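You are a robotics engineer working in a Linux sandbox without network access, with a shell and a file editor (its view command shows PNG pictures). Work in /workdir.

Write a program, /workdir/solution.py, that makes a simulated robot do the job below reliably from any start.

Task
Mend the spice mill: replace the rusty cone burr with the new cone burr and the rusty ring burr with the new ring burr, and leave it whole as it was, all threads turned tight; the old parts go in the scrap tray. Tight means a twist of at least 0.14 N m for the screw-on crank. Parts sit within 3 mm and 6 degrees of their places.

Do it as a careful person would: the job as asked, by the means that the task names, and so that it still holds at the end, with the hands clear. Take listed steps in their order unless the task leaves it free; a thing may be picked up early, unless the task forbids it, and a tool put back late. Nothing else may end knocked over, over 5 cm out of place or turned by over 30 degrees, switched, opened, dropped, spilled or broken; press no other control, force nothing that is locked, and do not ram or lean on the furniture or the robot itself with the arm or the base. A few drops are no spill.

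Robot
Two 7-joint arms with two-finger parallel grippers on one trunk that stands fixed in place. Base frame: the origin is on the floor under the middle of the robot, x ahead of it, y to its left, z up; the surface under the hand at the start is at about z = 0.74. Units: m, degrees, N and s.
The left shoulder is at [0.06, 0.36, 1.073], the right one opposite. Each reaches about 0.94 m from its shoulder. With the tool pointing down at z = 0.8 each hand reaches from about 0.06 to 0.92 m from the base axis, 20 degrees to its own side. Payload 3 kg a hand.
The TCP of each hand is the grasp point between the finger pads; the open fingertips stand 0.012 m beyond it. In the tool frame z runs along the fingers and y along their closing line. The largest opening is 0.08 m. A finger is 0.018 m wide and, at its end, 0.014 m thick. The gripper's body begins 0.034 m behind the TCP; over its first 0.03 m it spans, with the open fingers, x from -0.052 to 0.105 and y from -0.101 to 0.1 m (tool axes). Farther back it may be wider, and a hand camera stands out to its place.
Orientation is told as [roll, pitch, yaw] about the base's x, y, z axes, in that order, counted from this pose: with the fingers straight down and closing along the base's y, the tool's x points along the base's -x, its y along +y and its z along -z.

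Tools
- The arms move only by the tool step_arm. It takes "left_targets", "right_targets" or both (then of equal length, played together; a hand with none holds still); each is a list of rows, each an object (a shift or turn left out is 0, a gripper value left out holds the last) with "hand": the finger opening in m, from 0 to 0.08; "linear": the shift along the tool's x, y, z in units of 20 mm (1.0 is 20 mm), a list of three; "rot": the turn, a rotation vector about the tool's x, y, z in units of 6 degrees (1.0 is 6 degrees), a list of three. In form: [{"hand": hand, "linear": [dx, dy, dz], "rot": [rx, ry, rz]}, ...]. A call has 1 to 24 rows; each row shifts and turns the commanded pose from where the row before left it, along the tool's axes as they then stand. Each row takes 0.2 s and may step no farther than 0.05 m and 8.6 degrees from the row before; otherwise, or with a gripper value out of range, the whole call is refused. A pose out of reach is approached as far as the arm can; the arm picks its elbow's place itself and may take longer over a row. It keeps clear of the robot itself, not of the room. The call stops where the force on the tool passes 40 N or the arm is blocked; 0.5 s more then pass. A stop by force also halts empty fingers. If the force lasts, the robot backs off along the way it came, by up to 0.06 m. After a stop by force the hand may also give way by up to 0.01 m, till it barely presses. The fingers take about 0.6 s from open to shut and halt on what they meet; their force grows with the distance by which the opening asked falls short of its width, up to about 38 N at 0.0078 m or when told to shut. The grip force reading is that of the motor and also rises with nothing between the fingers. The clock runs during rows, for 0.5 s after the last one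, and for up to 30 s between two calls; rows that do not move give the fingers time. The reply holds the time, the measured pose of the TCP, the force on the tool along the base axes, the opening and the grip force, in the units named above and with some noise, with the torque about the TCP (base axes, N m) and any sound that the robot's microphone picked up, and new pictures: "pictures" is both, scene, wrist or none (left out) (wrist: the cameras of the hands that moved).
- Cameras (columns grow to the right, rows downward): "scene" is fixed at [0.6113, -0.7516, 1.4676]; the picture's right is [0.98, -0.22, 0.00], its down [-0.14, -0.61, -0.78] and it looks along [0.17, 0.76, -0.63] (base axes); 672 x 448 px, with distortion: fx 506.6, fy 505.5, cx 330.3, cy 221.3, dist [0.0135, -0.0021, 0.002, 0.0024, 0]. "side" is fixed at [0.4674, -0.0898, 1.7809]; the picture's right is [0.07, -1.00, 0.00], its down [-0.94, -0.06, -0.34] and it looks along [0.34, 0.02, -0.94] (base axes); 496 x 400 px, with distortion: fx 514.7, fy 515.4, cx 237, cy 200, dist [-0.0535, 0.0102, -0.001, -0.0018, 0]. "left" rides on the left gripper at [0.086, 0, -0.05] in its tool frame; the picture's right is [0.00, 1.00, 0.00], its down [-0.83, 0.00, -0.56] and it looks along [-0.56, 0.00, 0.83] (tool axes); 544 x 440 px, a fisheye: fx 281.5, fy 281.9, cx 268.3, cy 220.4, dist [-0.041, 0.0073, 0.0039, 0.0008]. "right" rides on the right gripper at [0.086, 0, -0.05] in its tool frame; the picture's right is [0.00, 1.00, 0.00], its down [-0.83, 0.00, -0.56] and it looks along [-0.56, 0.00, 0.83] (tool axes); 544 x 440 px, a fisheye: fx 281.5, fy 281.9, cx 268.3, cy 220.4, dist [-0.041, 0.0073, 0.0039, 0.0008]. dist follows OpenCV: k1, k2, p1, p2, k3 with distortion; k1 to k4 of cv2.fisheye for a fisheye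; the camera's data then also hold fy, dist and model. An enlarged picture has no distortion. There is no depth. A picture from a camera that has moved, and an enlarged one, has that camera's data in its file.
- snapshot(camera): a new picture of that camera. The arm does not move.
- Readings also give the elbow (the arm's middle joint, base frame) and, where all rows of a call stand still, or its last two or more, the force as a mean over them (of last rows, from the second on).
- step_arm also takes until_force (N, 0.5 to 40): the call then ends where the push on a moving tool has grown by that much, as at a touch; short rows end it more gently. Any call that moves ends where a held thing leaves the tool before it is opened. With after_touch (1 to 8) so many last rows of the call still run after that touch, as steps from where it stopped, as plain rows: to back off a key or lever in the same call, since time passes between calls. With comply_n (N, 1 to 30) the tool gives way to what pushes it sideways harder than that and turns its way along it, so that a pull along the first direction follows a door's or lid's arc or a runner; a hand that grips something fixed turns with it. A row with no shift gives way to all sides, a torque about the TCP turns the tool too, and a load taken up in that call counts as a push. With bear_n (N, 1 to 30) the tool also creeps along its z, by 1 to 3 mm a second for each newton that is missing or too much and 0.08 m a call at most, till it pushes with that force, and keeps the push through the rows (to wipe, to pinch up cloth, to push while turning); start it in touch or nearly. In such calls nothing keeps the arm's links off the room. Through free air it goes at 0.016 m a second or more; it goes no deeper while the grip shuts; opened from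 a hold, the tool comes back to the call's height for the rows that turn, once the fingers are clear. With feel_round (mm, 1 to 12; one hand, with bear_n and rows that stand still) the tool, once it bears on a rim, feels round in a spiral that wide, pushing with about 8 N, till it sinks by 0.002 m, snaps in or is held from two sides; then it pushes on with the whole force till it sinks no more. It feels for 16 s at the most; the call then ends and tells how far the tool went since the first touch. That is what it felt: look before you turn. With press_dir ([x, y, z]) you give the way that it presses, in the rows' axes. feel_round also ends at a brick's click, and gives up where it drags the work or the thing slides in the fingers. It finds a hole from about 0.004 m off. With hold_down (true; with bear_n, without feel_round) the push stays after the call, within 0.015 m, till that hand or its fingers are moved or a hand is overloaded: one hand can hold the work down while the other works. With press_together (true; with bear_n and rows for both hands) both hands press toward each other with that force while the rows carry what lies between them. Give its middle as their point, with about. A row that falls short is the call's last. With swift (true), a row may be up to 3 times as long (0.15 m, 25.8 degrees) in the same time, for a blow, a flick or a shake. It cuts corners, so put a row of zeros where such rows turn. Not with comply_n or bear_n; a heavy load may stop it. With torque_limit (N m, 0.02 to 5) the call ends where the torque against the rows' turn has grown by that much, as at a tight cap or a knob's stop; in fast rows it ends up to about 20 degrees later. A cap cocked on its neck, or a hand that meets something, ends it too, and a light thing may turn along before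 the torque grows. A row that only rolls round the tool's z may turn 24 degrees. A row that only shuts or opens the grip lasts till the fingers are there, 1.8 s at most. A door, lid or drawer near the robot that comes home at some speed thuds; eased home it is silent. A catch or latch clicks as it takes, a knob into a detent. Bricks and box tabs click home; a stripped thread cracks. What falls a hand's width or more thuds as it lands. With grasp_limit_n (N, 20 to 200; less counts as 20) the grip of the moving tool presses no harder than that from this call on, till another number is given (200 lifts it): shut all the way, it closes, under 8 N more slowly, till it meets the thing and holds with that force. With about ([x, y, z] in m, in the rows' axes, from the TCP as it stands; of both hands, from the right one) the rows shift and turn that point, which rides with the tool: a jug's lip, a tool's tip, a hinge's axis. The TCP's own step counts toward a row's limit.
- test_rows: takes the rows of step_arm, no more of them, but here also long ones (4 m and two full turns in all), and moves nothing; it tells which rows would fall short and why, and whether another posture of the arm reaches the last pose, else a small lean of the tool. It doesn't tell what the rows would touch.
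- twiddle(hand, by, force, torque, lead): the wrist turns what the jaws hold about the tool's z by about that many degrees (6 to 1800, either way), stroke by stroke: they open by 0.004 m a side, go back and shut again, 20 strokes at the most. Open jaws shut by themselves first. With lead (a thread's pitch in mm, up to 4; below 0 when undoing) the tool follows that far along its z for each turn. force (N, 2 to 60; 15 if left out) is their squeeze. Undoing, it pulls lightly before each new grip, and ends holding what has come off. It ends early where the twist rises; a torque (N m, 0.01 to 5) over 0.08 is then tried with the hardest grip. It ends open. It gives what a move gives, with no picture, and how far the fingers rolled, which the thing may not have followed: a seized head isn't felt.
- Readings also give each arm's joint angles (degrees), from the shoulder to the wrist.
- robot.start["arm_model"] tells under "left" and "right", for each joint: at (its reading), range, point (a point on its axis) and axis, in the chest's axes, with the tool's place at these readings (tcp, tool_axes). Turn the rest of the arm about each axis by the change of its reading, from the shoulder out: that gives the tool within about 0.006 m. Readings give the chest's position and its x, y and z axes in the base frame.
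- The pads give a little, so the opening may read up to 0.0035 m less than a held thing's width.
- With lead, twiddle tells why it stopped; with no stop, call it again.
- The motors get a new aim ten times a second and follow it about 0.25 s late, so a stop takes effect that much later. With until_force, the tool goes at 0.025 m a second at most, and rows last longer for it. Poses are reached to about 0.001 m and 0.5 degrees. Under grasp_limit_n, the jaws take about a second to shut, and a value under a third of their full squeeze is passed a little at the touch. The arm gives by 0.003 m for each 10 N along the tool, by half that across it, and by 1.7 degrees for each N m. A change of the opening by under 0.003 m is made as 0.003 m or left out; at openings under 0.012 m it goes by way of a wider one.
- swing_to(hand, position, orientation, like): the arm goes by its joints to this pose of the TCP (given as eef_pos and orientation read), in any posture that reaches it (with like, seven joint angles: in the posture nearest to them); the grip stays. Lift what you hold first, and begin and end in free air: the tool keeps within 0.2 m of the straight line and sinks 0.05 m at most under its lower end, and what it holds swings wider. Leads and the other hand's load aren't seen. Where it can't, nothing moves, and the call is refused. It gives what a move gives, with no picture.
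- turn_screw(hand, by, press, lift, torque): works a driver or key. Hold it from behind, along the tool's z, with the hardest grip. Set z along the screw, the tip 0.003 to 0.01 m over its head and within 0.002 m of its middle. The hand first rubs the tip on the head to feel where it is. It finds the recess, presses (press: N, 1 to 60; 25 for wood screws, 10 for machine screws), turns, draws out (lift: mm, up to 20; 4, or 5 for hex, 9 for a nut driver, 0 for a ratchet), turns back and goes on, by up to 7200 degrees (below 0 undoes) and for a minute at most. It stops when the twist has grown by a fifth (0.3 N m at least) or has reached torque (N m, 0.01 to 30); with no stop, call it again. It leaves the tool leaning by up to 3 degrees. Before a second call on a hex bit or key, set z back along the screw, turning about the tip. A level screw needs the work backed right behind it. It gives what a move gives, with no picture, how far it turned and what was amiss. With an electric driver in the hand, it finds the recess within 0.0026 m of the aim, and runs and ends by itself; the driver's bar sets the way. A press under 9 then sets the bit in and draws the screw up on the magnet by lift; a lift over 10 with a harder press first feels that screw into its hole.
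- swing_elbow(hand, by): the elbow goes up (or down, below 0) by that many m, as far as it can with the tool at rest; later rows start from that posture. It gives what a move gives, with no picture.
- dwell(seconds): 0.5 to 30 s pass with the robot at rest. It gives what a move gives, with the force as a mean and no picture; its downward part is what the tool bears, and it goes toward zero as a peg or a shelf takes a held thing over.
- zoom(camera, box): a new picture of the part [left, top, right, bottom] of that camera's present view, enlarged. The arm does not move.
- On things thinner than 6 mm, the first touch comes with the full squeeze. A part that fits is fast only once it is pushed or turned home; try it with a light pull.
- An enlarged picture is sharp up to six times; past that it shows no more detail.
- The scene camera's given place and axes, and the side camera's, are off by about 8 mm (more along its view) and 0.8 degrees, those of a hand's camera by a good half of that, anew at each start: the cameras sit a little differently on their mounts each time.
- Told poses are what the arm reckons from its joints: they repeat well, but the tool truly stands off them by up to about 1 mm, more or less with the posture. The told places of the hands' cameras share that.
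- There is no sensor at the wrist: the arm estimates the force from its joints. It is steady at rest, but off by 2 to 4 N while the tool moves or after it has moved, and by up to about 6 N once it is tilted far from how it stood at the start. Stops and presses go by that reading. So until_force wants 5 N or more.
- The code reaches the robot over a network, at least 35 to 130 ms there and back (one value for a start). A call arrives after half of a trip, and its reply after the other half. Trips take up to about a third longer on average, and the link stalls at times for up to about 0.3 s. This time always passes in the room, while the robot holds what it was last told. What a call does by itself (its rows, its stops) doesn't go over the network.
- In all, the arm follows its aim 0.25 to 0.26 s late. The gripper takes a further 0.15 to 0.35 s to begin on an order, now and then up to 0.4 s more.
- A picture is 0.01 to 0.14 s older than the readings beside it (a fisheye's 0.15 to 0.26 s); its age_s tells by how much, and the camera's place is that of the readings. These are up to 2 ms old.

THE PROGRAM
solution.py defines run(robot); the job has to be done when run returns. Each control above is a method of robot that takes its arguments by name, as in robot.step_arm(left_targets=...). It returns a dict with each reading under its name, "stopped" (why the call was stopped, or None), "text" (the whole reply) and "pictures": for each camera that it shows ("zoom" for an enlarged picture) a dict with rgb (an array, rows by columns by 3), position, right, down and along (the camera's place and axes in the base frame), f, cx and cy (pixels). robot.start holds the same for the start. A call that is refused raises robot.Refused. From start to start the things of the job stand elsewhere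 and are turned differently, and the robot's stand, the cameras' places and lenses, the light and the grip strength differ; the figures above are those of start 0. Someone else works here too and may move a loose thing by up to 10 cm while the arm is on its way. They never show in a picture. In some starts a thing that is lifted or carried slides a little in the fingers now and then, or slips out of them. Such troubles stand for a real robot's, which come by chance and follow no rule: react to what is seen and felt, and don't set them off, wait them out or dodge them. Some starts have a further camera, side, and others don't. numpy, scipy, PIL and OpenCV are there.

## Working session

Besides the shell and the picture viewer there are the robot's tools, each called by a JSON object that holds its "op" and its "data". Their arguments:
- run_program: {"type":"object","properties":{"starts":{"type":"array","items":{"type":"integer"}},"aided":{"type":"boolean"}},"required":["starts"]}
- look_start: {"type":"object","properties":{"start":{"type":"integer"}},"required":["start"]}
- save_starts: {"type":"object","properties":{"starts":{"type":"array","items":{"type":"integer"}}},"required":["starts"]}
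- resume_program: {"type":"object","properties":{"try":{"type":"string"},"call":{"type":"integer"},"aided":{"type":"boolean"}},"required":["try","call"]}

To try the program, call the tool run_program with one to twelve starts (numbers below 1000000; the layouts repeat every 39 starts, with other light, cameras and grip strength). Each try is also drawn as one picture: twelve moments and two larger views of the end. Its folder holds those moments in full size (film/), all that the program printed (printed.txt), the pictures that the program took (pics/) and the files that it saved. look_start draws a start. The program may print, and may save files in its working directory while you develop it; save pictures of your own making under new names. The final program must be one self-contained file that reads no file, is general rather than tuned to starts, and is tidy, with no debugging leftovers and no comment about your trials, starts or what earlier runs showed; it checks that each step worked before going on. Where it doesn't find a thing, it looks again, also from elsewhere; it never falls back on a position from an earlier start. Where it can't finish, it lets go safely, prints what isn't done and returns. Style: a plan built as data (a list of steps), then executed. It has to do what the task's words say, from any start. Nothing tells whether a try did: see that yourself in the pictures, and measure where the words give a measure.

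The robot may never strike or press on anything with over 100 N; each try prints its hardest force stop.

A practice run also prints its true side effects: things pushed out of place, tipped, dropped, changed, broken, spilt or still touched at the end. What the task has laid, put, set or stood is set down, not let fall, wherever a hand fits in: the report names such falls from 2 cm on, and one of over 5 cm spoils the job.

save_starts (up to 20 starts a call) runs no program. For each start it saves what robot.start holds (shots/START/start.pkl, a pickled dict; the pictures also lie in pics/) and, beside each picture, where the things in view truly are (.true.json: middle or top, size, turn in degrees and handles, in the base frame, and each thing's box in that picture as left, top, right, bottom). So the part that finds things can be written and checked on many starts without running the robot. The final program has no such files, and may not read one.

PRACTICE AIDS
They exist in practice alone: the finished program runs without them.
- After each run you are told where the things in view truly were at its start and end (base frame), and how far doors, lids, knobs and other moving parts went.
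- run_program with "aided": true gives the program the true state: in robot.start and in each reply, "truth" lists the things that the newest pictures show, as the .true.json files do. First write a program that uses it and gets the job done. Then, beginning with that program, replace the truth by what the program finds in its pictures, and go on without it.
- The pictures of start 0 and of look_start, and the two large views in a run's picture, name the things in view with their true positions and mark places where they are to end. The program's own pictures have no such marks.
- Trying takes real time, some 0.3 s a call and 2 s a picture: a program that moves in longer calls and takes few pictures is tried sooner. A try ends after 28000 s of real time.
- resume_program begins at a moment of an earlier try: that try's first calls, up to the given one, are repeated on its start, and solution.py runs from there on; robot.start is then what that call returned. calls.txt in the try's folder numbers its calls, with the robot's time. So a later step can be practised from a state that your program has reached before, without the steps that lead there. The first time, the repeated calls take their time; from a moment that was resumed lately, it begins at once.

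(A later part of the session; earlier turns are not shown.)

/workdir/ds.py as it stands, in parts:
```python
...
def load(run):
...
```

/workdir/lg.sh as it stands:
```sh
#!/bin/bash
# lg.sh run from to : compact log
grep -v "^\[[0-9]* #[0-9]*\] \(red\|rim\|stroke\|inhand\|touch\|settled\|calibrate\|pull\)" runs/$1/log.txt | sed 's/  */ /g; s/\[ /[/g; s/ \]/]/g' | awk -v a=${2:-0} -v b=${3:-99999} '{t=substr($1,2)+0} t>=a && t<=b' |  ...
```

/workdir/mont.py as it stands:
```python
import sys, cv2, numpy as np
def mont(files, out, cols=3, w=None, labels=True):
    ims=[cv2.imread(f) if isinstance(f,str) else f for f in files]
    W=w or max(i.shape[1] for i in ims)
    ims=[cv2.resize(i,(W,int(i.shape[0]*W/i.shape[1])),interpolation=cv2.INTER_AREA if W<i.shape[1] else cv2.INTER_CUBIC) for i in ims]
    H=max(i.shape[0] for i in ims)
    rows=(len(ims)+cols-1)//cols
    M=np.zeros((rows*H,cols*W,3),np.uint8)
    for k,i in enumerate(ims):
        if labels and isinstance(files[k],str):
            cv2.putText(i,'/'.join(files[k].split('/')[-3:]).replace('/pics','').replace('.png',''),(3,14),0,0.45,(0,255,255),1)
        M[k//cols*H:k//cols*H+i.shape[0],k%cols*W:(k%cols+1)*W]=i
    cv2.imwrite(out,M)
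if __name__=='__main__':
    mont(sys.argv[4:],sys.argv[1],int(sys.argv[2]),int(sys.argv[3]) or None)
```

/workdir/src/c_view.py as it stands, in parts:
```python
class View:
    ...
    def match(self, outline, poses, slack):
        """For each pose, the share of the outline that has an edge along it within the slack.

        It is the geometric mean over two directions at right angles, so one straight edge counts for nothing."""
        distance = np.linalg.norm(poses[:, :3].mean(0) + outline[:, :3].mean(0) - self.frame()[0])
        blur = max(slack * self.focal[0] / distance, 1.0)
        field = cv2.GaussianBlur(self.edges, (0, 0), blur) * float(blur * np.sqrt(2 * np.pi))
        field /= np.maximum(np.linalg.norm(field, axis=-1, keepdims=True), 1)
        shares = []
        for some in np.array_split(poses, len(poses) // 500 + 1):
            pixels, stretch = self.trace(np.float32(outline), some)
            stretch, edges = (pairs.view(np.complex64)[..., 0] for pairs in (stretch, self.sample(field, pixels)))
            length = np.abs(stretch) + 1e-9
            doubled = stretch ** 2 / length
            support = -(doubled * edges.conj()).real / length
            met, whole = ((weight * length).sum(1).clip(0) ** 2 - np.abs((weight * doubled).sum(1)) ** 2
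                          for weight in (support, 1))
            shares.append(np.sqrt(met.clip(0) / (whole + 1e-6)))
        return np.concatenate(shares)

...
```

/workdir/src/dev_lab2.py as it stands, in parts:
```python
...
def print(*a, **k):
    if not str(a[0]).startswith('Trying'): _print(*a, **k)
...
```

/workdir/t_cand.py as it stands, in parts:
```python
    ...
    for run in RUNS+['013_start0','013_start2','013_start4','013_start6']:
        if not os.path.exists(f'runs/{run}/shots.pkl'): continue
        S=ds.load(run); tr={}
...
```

```bash
cd /workdir; sed -i 's/np.sqrt(met.clip(0) \/ (whole + 1e-6))/np.sqrt(met.clip(0) \/ whole.clip(1))/' src/c_view.py; cat > ev.sh <<'E'
#!/bin/bash
./lg.sh "$1" "$2" "$3" 400 | grep "=====\|DROP\|TROUBLE\|STOP\|transfer\|LAB\|found" | sed 's/ 0\. 0\. 0\. 0\.\]/]/; s/\(\.[0-9]\)[0-9][0-9]\( \|\]\)/\1\2/4g' | cut -c1-${4:-170} | awk '{k=$0; sub(/^\[[^]]*\] /,"",k); if (k==p) n++; else {if(n) print "   x" n+1; n=0; print}; p=k}'
E
./ev.sh 043_start14 70 2000 | head -70; ./ev.sh 043_start7 70 4000 | head -70
```

```text
[70 #50] found tray table 0.72 [0.726 0.269 0.74 -0.048] err [0.7 -1.1]
[70 #52] found new ring table 0.62 [0.79 -0.174 0.74 0.] err [1.37 1.432 0.] tilt 0
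[70 #54] found new cone table 0.7 [0.593 0.006 0.74 0.] err [-0.254 -0.4 0.] tilt 0
[70 #54] ===== crank table
[70 #54] transfer crank left [0.772 0.032 0.914 -25.2 0.] 0 1.0 table
[198 #122] DROP crank [0.705 0.064 1. 51.769 0.] from mill 0.07
[198 #122] TROUBLE dropped
[205 #128] found crank table 0.74 [0.619 0.213 0.74 -38.682] err [0.0 -1.0 0.] tilt 0
[205 #128] transfer crank left [0.619 0.213 0.758 36.3 0.] 0 1.0 table
[262 #153] LAB ok crank 1
[262 #153] ===== hopper table
[262 #153] transfer hopper left [0.771 0.03 0.903 -40.253 0.] 0 1.0 table
[288 #169] DROP hopper [0.727 0.053 1. -34.1 0.338] from mill 0.05
[288 #169] TROUBLE dropped
[294 #177] found hopper table 0.75 [0.783 0.028 0.837 -37.0 -67. 0. 22.4 20.1] truth [0.755, 0.044, 0.8] 38 -40.0
[310 #180] transfer hopper right [0.754 0.046 0.881 142.9 62.] -1 1 table
[318 #184] TROUBLE the hopper has been moved
[323 #187] transfer hopper right [0.742 0.052 0.881 141.5 62.] -1 1 table
[337 #197] TROUBLE the right hand does not reach its place
[514 #262] found hopper table 0.6 [0.787 -0.004 0.854 -54.3 -67. 0. 0. 0.] truth [0.755, 0.044, 0.8] 38 -40.0
[514 #262] transfer hopper left [0.757 0.037 0.875 125.6 62.] -1 1 table
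[555 #266] TROUBLE the hopper has been moved
[567 #272] transfer hopper right [0.744 0.051 0.89 160.831 62.] -1 1 table
[906 #384] LAB failed hopper the hopper is not to be found
[925 #388] ===== rusty ring tray
[925 #388] transfer rusty ring left [0.771 0.03 0.85 80. 45.] 0 1.0 tray
[953 #403] DROP rusty ring [0.759 0.1 1. 80. 44.782] from mill 0.07
[953 #403] TROUBLE dropped
[1138 #509] LAB failed rusty ring the rusty ring is not to be found
[1157 #513] ===== rusty cone tray
[1162 #516] transfer rusty cone left [0.771 0.03 0.865 80. 45.] 0 1.0 tray
[1192 #532] DROP rusty cone [0.726 0.251 1. 80. 45.] from mill 0.23
[1192 #532] TROUBLE dropped
[1200 #544] found rusty cone table 0.62 [0.749 0.269 0.754 -84.7 -98.5 0. 0. 0.] err [-23.1 238.4 -73.8] tilt 0
[1200 #544] transfer rusty cone left [0.746 0.303 0.754 -84.7 -22.] 1 1 table
[1223 #550] TROUBLE the rusty cone is not where it was
[1259 #578] found rusty cone tray 0.57 [0.746 0.269 0.758 -85.3 -98.5 0. 0. 0.] err [-25.5 237.7 -69.8] tilt 0
[1259 #578] LAB ok rusty cone 1
[1259 #578] ===== new cone mill
[1259 #578] transfer new cone left [0.593 0.006 0.777 -180. 45.] 0 1.0 mill
[1296 #593] DROP new cone [0.749 0.027 1. -180.012 44.9] from mill 0.02
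[1296 #593] TROUBLE dropped
[1306 #602] found new cone table 0.67 [0.728 0.023 0.828 0.] err [135.1 17.11 88.] tilt 0
[1306 #602] transfer new cone left [0.728 0.023 0.865 -150. 45.] 0 1.0 mill
[1353 #629] LAB ok new cone 1
[1353 #629] ===== new ring mill
[1360 #632] transfer new ring right [0.79 -0.174 0.762 -110. 45.] 0 1.0 mill
[1384 #645] DROP new ring [0.78 -0.06 1. -104.578 44.956] from mill 0.09
[1384 #645] TROUBLE dropped
[1393 #651] found new ring table 0.78 [0.794 -0.103 0.764 0. -180. 0. 0. 0.] err [4.6 71.8 24.] tilt 0
[1393 #651] transfer new ring right [0.794 -0.103 0.762 90. -27.] 1 1 table
[1450 #681] found new ring table 0.67 [0.548 0.037 0.763 79.6 -90. 0. 0. 0.] err [-241.3 212.3 23.] tilt 0
[1450 #681] transfer new ring right [0.544 0.018 0.763 -100.3 48.] -1 0.9 table
[1464 #685] TROUBLE the new ring has been moved
[1476 #691] transfer new ring right [0.547 0.033 0.763 79.4 48.] -1 0.9 table
[1485 #697] TROUBLE the new ring has been moved
[1513 #711] found new ring table 0.8 [0.543 0.013 0.763 -100.1 -90. 0. 0. 0.] err [-245.6 188.3 23.] tilt 0
[1523 #714] transfer new ring left [0.547 0.033 0.763 -100.1 -22.] 1 1 table
[1528 #717] TROUBLE the new ring has been moved
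[1540 #723] transfer new ring right [0.544 0.016 0.763 79.2 -22.] 1 1 table
[1589 #749] found new ring table 0.68 [0.451 0.143 0.74 0.] err [-338.003 317.5 0.] tilt 0
[1589 #749] transfer new ring right [0.451 0.143 0.762 0. 45.] 0 1.0 mill
[1639 #779] LAB ok new ring 1
[1639 #779] ===== crank mill
[1645 #782] transfer crank left [0.485 -0.14 0.758 -149.793 0.] 0 1.0 mill
[1675 #800] DROP crank [0.554 -0.099 1. -120.864 0.] from mill 0.25
[1675 #800] TROUBLE dropped
[1682 #807] found crank table 0.64 [0.532 -0.104 0.74 -61.194] err [45.0 35.1 0.] tilt 0
[1682 #807] transfer crank left [0.532 -0.104 0.758 -136.1 0.] 0 1.0 mill
[1761 #832] STOP step_arm stopped in row 3 (left hand): it sank and bears again, or is held from two sides; the comm
[225 #141] LAB ok crank 0
[225 #141] ===== hopper table
[225 #141] transfer hopper right [0.733 -0.065 0.903 47.1 0.] 0 1.0 table
[250 #158] DROP hopper [0.638 -0.036 1. 26.5 0.167] from mill 0.1
[250 #158] TROUBLE dropped
[300 #178] found hopper table 0.57 [0.628 -0.021 0.766 -37.5 -67. 0. 0. 0.] truth [0.605, -0.004, 0.7] 67 -140.0
[300 #178] transfer hopper right [0.588 0.01 0.787 142.442 62.] -1 1 table
[356 #205] found hopper table 0.79 [0.665 -0.562 0.74 24.385] err [-0.4 0.0 0.] tilt 0
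[356 #205] transfer hopper right [0.665 -0.562 0.809 24.3 0.] 0 1.0 table
[380 #219] STOP step_arm stopped in row 3 (right hand): the held thing left the tool; the commanded pose is now the
[380 #219] TROUBLE the right arm was stopped: stopped in row 3 (right hand): the held thing left the tool; the commanded pose is now the measured one
[387 #225] found hopper table 0.83 [0.667 -0.58 0.74 29.301] err [-0.608 0.6 0.] tilt 0
[387 #225] transfer hopper right [0.667 -0.58 0.809 29.301 0.] 0 1.0 table
[416 #239] STOP step_arm stopped in row 19 (right hand): the held thing left the tool; the commanded pose is now th
[416 #239] TROUBLE the right arm was stopped: stopped in row 19 (right hand): the held thing left the tool; the commanded pose is now the measured one
[421 #247] found hopper table 0.62 [0.568 -0.138 0.766 -90.3 -67. 0. 0. 0.] truth [0.568, -0.11, 0.7] 67 -175.0
[421 #247] transfer hopper right [0.568 -0.129 0.769 -110.3 35.] 0 0.1 table
[483 #276] found hopper table 0.73 [0.548 -0.532 0.802 -0.2 -180. 0. 0. 0.] truth [0.549, -0.533, 0.7] 177 -151.0
[483 #276] transfer hopper right [0.548 -0.532 0.797 -0.2 -27.] 1 1 table
[548 #309] found hopper table 0.6 [0.503 0.024 0.76 7.332 -67. 0. 0.3 2.2] truth [0.474, 0.019, 0.7] 67 -47.0
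[548 #309] transfer hopper right [0.454 0.017 0.784 187.3 62.] -1 1 table
[597 #325] STOP step_arm stopped in row 7 (right hand): the held thing left the tool; the commanded pose is now the
[597 #325] TROUBLE the right arm was stopped: stopped in row 7 (right hand): the held thing left the tool; the commanded pose is now the measured one
[608 #332] found hopper table 0.81 [0.66 -0.561 0.74 -38.711] err [-1.149 0.3 0.] tilt 0
[608 #332] transfer hopper right [0.66 -0.561 0.809 -38.711 0.] 0 1.0 table
[631 #345] STOP step_arm stopped in row 3 (right hand): the held thing left the tool; the commanded pose is now the
[631 #345] TROUBLE the right arm was stopped: stopped in row 3 (right hand): the held thing left the tool; the commanded pose is now the measured one
[637 #351] found hopper table 0.79 [0.666 -0.564 0.74 -38.949] err [-1.3 0.4 0.] tilt 0
[637 #351] transfer hopper right [0.666 -0.564 0.809 -38.9 0.] 0 1.0 table
[681 #377] LAB ok hopper 1
[681 #377] ===== rusty ring tray
[687 #380] transfer rusty ring left [0.733 -0.065 0.85 80. 45.] 0 1.0 tray
[716 #397] DROP rusty ring [0.711 0.025 1. 79.936 45.1] from mill 0.09
[716 #397] TROUBLE dropped
[922 #509] LAB failed rusty ring the rusty ring is not to be found
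[929 #513] ===== rusty cone tray
[934 #516] transfer rusty cone left [0.734 -0.067 0.865 80. 45.] 0 1.0 tray
[956 #528] DROP rusty cone [0.735 -0.066 0.967 79.8 44.5] from mill 0.0
[956 #528] TROUBLE dropped
[965 #535] found rusty cone mill 0.65 [0.735 -0.066 0.828 0.] err [0.5 -0.9 0.] tilt 0
[965 #535] transfer rusty cone left [0.735 -0.066 0.865 -150. 45.] 0 1.0 tray
[996 #550] STOP step_arm stopped in row 11 (left hand): the held thing left the tool; the commanded pose is now the
[996 #550] TROUBLE the left arm was stopped: stopped in row 11 (left hand): the held thing left the tool; the commanded pose is now the measured one
[1100 #610] found rusty cone table 0.53 [0.542 -0.047 0.754 151.3 -98.5 0. 0. 0.] truth [0.56, -0.058, 0.7] 99 68.0
[1100 #610] transfer rusty cone right [0.56 -0.057 0.754 -38.622 25.] 0 0.02 table
[1159 #636] found rusty cone table 0.88 [0.48 0.143 0.754 362.588 -98.5 0. 0. 0.] truth [0.46, 0.143, 0.7] 99 -82.0
[1159 #636] transfer rusty cone right [0.447 0.142 0.754 2.5 -22.] 1 1 table
[1210 #662] found rusty cone table 0.84 [0.381 -0.082 0.74 280.1] err [-0.636 0.37 0.] tilt 0
[1210 #662] transfer rusty cone right [0.381 -0.082 0.777 130.1 45.] 0 1.0 tray
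[1256 #689] LAB ok rusty cone 1
[1256 #689] ===== new cone mill
[1256 #689] transfer new cone right [0.559 -0.386 0.777 120. 45.] 0 1.0 mill
[1284 #705] DROP new cone [0.699 -0.13 1. 120. 44.98] from mill 0.07
[1284 #705] TROUBLE dropped
[1292 #711] found new cone table 0.71 [0.64 -0.193 0.754 -123.869 -98.5 0. 0. 0.] truth [0.652, -0.176, 0.7] 99 -10.0
[1292 #711] transfer new cone right [0.652 -0.176 0.754 56.1 0.] 0 0.15 table
[1320 #725] STOP step_arm stopped in row 23 (right hand): the held thing left the tool; the commanded pose is now th
[1320 #725] TROUBLE the right arm was stopped: stopped in row 23 (right hand): the held thing left the tool; the commanded pose is now the measured one
[1351 #746] found new cone table 0.65 [0.937 0.039 0.747 -123.1 0. 0. 0.1 36.7] truth [0.463, 0.108, 0.7] 99 97.0
[1351 #746] TROUBLE no arm can take the new cone
[1383 #763] found new cone table 0.65 [0.446 0.095 0.754 -148.12 -98.5 0. 0. 0.] truth [0.463, 0.108, 0.7] 99 97.0
[1383 #763] transfer new cone left [0.463 0.106 0.754 -58.12 -22.] 0 0.15 table
[1413 #777] STOP step_arm stopped in row 23 (left hand): the held thing left the tool; the commanded pose is now the
[1413 #777] TROUBLE the left arm was stopped: stopped in row 23 (left hand): the held thing left the tool; the commanded pose is now the measured one
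[1423 #784] found new cone table 0.62 [0.547 0.06 0.754 -194.333 -98.5 0. 0. 0.] truth [0.566, 0.056, 0.7] 99 -111.0
[1423 #784] transfer new cone left [0.567 0.055 0.754 75.6 25.] 0 0.15 table
[1432 #787] TROUBLE the new cone has been moved
[1437 #790] transfer new cone left [0.571 0.025 0.754 30.8 25.] 0 0.02 table
[1454 #802] TROUBLE the hand met something on its way to the new cone
[1480 #818] found new cone table 0.62 [0.546 0.06 0.754 -194.228 -98.5 0. 0. 0.] truth [0.566, 0.056, 0.7] 99 -111.0
```

```bash
cd /workdir; ./lg.sh 043_start7 1423 1560 150 | grep -v "] find" | head -24; cat > shw.py <<'E'
import sys,pickle,cv2,numpy as np
from mont import mont
def shots(fn):
    with open(fn,'rb') as f:
        while True:
            try: yield pickle.load(f)
            except Exception: break
if __name__=='__main__':
    ims=[]
    for spec in sys.argv[1:]:
        run,calls=spec.split(':'); want=[]
        for c in calls.split(','):
            a,_,b=c.partition('-'); want+=range(int(a),int(b or a)+1)
        for s in shots(f'runs/{run}/shots.pkl'):
            if s['calls'] in want:
                im=cv2.imdecode(s['png'],1)[:,:,::-1].copy(); im=cv2.resize(im,(300,300*im.shape[0]//im.shape[1]))[:300]; cv2.putText(im,f"{run[4:]} {s['name']} #{s['calls']}",(3,14),0,0.5,(0,255,255),1); ims.append(im)
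    print(len(ims)); mont(ims[:30],'m1.png',5 if len(ims)<=20 else 6,270 if len(ims)<=20 else 225)
E
python3 shw.py 043_start7:784-802,400-408 043_start14:175-197,406-412
```

```text
[1423 #784] found new cone table 0.62 [0.547 0.06 0.754 -194.333 -98.5 0. 0. 0.] truth [0.566, 0.056, 0.751] 99 -111.0
[1423 #784] transfer new cone left [0.567 0.055 0.754 75.667 25.] 0 0.15 table
[1432 #787] sight new cone 0.37 [23.667 -14.408 0. -74.867 0. 0. 0. 0.] truth [0.566, 0.056, 0.751] 99 -111.0
[1432 #787] TROUBLE the new cone has been moved
[1437 #790] transfer new cone left [0.571 0.025 0.754 30.8 25.] 0 0.02 table
[1442 #793] sight new cone 0.41 [2.189 3.847 0. 4.356 0. 0. 0. 0.] truth [0.566, 0.056, 0.751] 99 -111.0
[1448 #797] sight new cone 0.48 [0.881 -1.961 0. -4.402 0. 0. 0. 0.] truth [0.566, 0.056, 0.751] 99 -111.0
[1454 #802] TROUBLE the hand met something on its way to the new cone
[1480 #818] found new cone table 0.62 [0.546 0.06 0.754 -194.228 -98.5 0. 0. 0.] truth [0.566, 0.056, 0.751] 99 -111.0
[1480 #818] transfer new cone left [0.566 0.055 0.754 75.772 25.] 0 0.15 table
[1492 #822] sight new cone 0.58 [-0.648 0.53 0. -1.179 0. 0. 0. 0.] truth [0.566, 0.056, 0.751] 99 -111.0
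[1496 #825] sight new cone 0.4 [26.14 -12.072 0. -71.02 0. 0. 0. 0.] truth [0.566, 0.056, 0.751] 99 -111.0
[1496 #825] TROUBLE the new cone has been moved
[1502 #828] transfer new cone left [0.573 0.028 0.754 23.573 25.] 0 0.02 table
[1508 #831] sight new cone 0.44 [1.22 2.697 0. 1.955 0. 0. 0. 0.] truth [0.566, 0.056, 0.751] 99 -111.0
[1513 #835] sight new cone 0.44 [1.256 1.024 0. -4.357 0. 0. 0. 0.] truth [0.566, 0.056, 0.751] 99 -111.0
[1518 #838] TROUBLE the hand met something on its way to the new cone
20
```

View /workdir/m1.png

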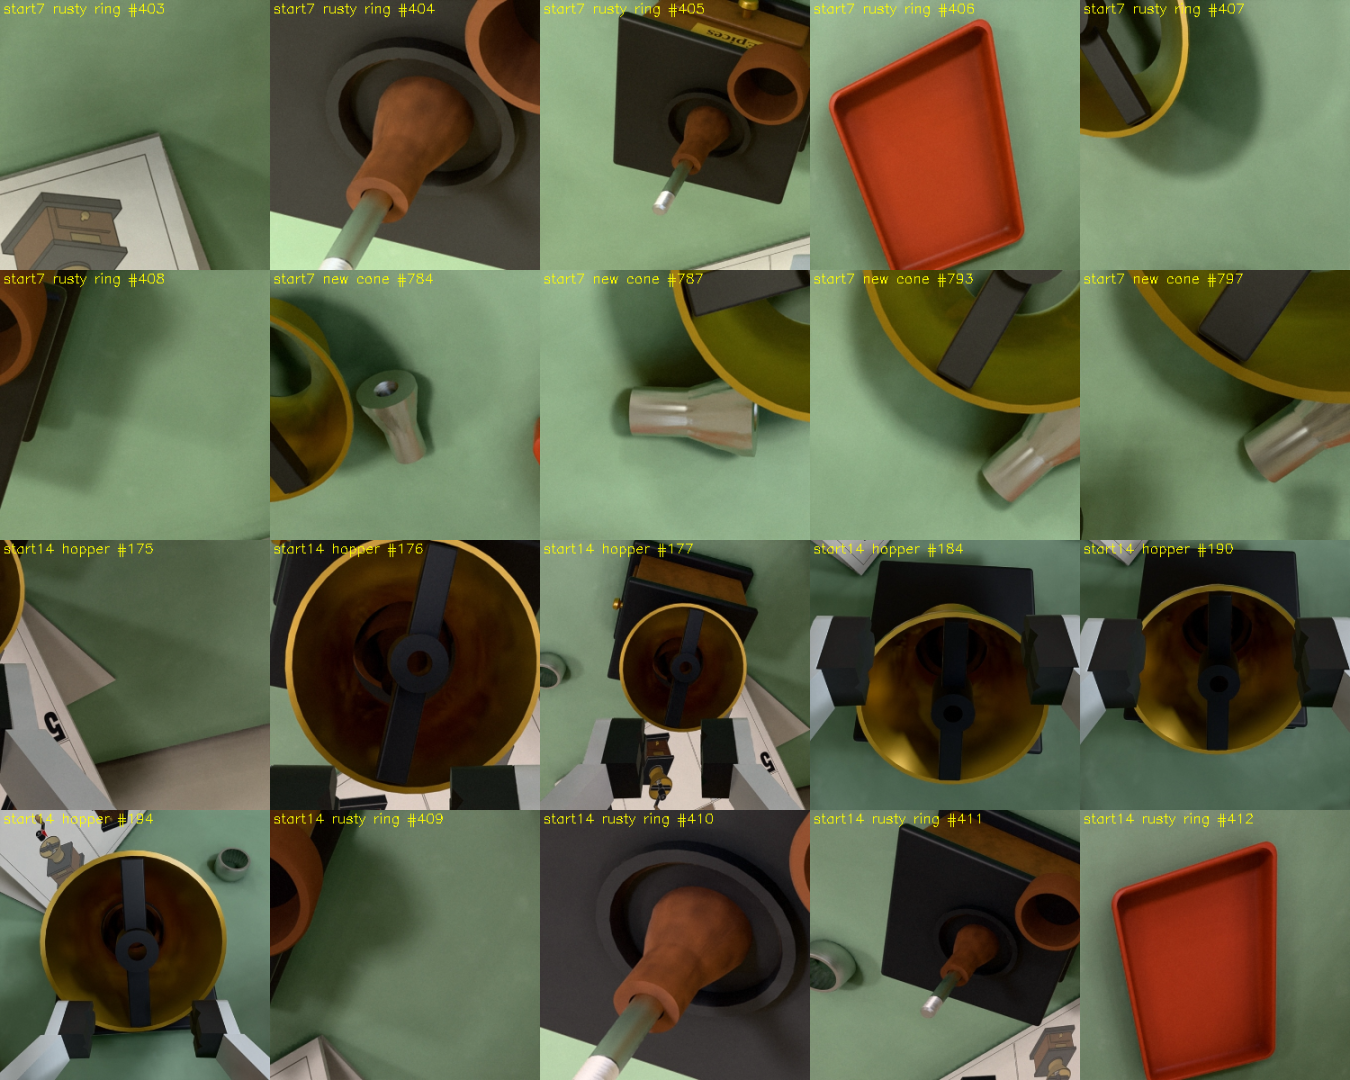

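```bash
cd /workdir; ./lg.sh 043_start14 288 700 170 | cut -c1-150 | head -50; awk '$2>318 && $2<345' runs/043_start14/calls.txt | cut -c1-200 | head -20;  awk '$2>566 && $2<625' runs/043_start14/calls.txt | cut -c1-200 | head -20
```

```text
[288 #169] DROP hopper [0.727 0.053 1. -34.1 0.338] from mill 0.05
[288 #169] TROUBLE dropped
[294 #176] find hopper mill [0.771 0.03 0.834] 0.53 [0.77 0.033 0.851 -5.323 0. 0. -20.803 -30.749] truth [0.755, 0.044, 0.875] 38 -40.0
[294 #177] find hopper table [0.771 0.03 0.828] 0.57 [0.767 0.034 0.85 -38.588 0. 0. -19.437 -26.876] truth [0.755, 0.044, 0.875] 38 -40.0
[294 #177] find hopper table [0.771 0.03 0.828] 0.75 [0.783 0.028 0.837 -37.031 -67. 0. 22.404 20.162] truth [0.755, 0.044, 0.875] 38 -40.0
[294 #177] found hopper table 0.75 [0.783 0.028 0.837 -37.031 -67. 0. 22.404 20.162] truth [0.755, 0.044, 0.875] 38 -40.0
[310 #180] transfer hopper right [0.754 0.046 0.881 142.969 62.] -1 1 table
[318 #184] sight hopper 0.38 [-12.691 5.191 0. -1.455 0. 0. 0. 0.] truth [0.755, 0.044, 0.875] 38 -40.0
[318 #184] TROUBLE the hopper has been moved
[323 #187] transfer hopper right [0.742 0.052 0.881 141.514 62.] -1 1 table
[328 #190] sight hopper 0.44 [-2.41 -2.617 0. -4.872 0. 0. 0. 0.] truth [0.755, 0.044, 0.875] 38 -40.0
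[333 #194] sight hopper 0.72 [5.652 0.225 6.842 -14.244 0. 0. 16.469 -21.302] truth [0.755, 0.044, 0.875] 38 -40.0
[337 #197] TROUBLE the right hand does not reach its place
[353 #208] find hopper table [0.771 0.03 0.828] 0.54 [0.771 0.033 0.85 -22. 0. 0. -21.887 -31.236] truth [0.755, 0.044, 0.875] 38 -40.0
[393 #218] find hopper table [0.771 0.03 0.828] 0.49 [0.773 0.036 0.846 -39.112 0. 0. -20.996 -31.515] truth [0.755, 0.044, 0.875] 38 -40.0
[458 #238] find hopper table [0.771 0.03 0.828] 0.37 [0.769 0.029 0.85 -69.132 0. 0. -23.514 -29.717] truth [0.755, 0.044, 0.875] 38 -40.0
[514 #258] find hopper table [0.771 0.03 0.828] 0.48 [0.77 0.025 0.846 -40.868 0. 0. -24.719 -27.29] truth [0.755, 0.044, 0.875] 38 -40.0
[514 #258] find hopper table [0.771 0.03 0.828] 0.6 [0.787 -0.004 0.854 -54.358 -67. 0. 0. 0.] truth [0.755, 0.044, 0.875] 38 -40.0
[514 #260] find hopper table [0.842 0.128 0.74] 0.36 [0.838 0.067 0.766 68.275 -67. 0. 0. 0.] truth [0.755, 0.044, 0.875] 38 -40.0
[514 #262] found hopper table 0.6 [0.787 -0.004 0.854 -54.358 -67. 0. 0. 0.] truth [0.755, 0.044, 0.875] 38 -40.0
[514 #262] transfer hopper left [0.757 0.037 0.875 125.642 62.] -1 1 table
[555 #266] sight hopper 0.37 [-15.045 36.779 -7.184 35.189 0. 0. -2.643 33.579] truth [0.755, 0.044, 0.875] 38 -40.0
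[555 #266] TROUBLE the hopper has been moved
[567 #272] transfer hopper right [0.744 0.051 0.89 160.831 62.] -1 1 table
[576 #276] sight hopper 0.45 [0.515 1.99 0. 0.479 0. 0. 0. 0.] truth [0.755, 0.044, 0.875] 38 -40.0
[580 #278] sight hopper 0.53 [-1.35 -0.132 -4.752 5.288 0. 0. -6.699 5.87] truth [0.755, 0.044, 0.875] 38 -40.0
[592 #286] put hopper table [0.66 -0.315 0.795 180. -5.]
206 318.1 s step_arm
207 318.2 s zoom
208 320.4 s step_arm
209 322.0 s step_arm
210 323.2 s step_arm
211 324.5 s test_rows
212 325.9 s step_arm
213 327.6 s step_arm
214 327.7 s zoom
215 330.5 s step_arm
216 331.7 s step_arm
217 332.9 s step_arm
218 333.0 s zoom
219 335.4 s step_arm
220 336.2 s step_arm
221 337.0 s step_arm
222 338.0 s step_arm
223 339.8 s step_arm
224 341.4 s step_arm
225 342.6 s step_arm
303 566.9 s swing_to
304 567.0 s test_rows
305 573.2 s step_arm
306 574.9 s step_arm
307 576.5 s step_arm
308 576.6 s zoom
309 579.5 s step_arm
310 579.6 s zoom
311 582.1 s step_arm
312 583.3 s step_arm
313 585.0 s step_arm
314 586.3 s step_arm
315 587.5 s step_arm
316 588.7 s step_arm
317 590.5 s step_arm
318 592.5 s step_arm
319 593.1 s test_rows
320 597.5 s step_arm
321 599.9 s step_arm
322 603.9 s step_arm
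```

View /workdir/runs/043_start14/film.png

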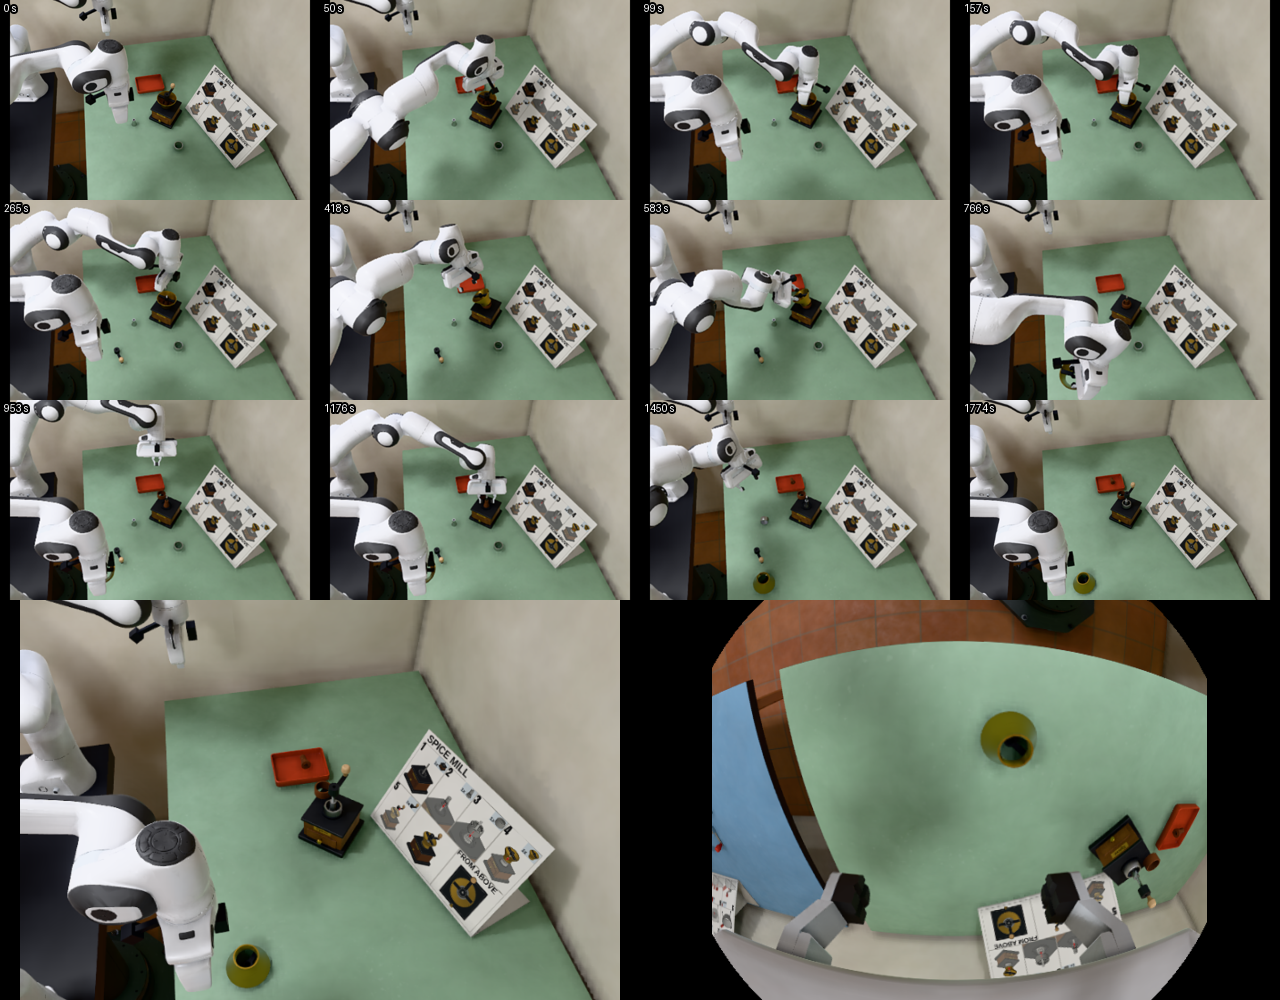

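```bash
cd /workdir; ./lg.sh 043_start14 592 910 170 | cut -c1-150 | head -20; python3 shw.py 043_start14:295-330
```

```text
[592 #286] put hopper table [0.66 -0.315 0.795 180. -5.]
[906 #384] LAB failed hopper the hopper is not to be found
23
```

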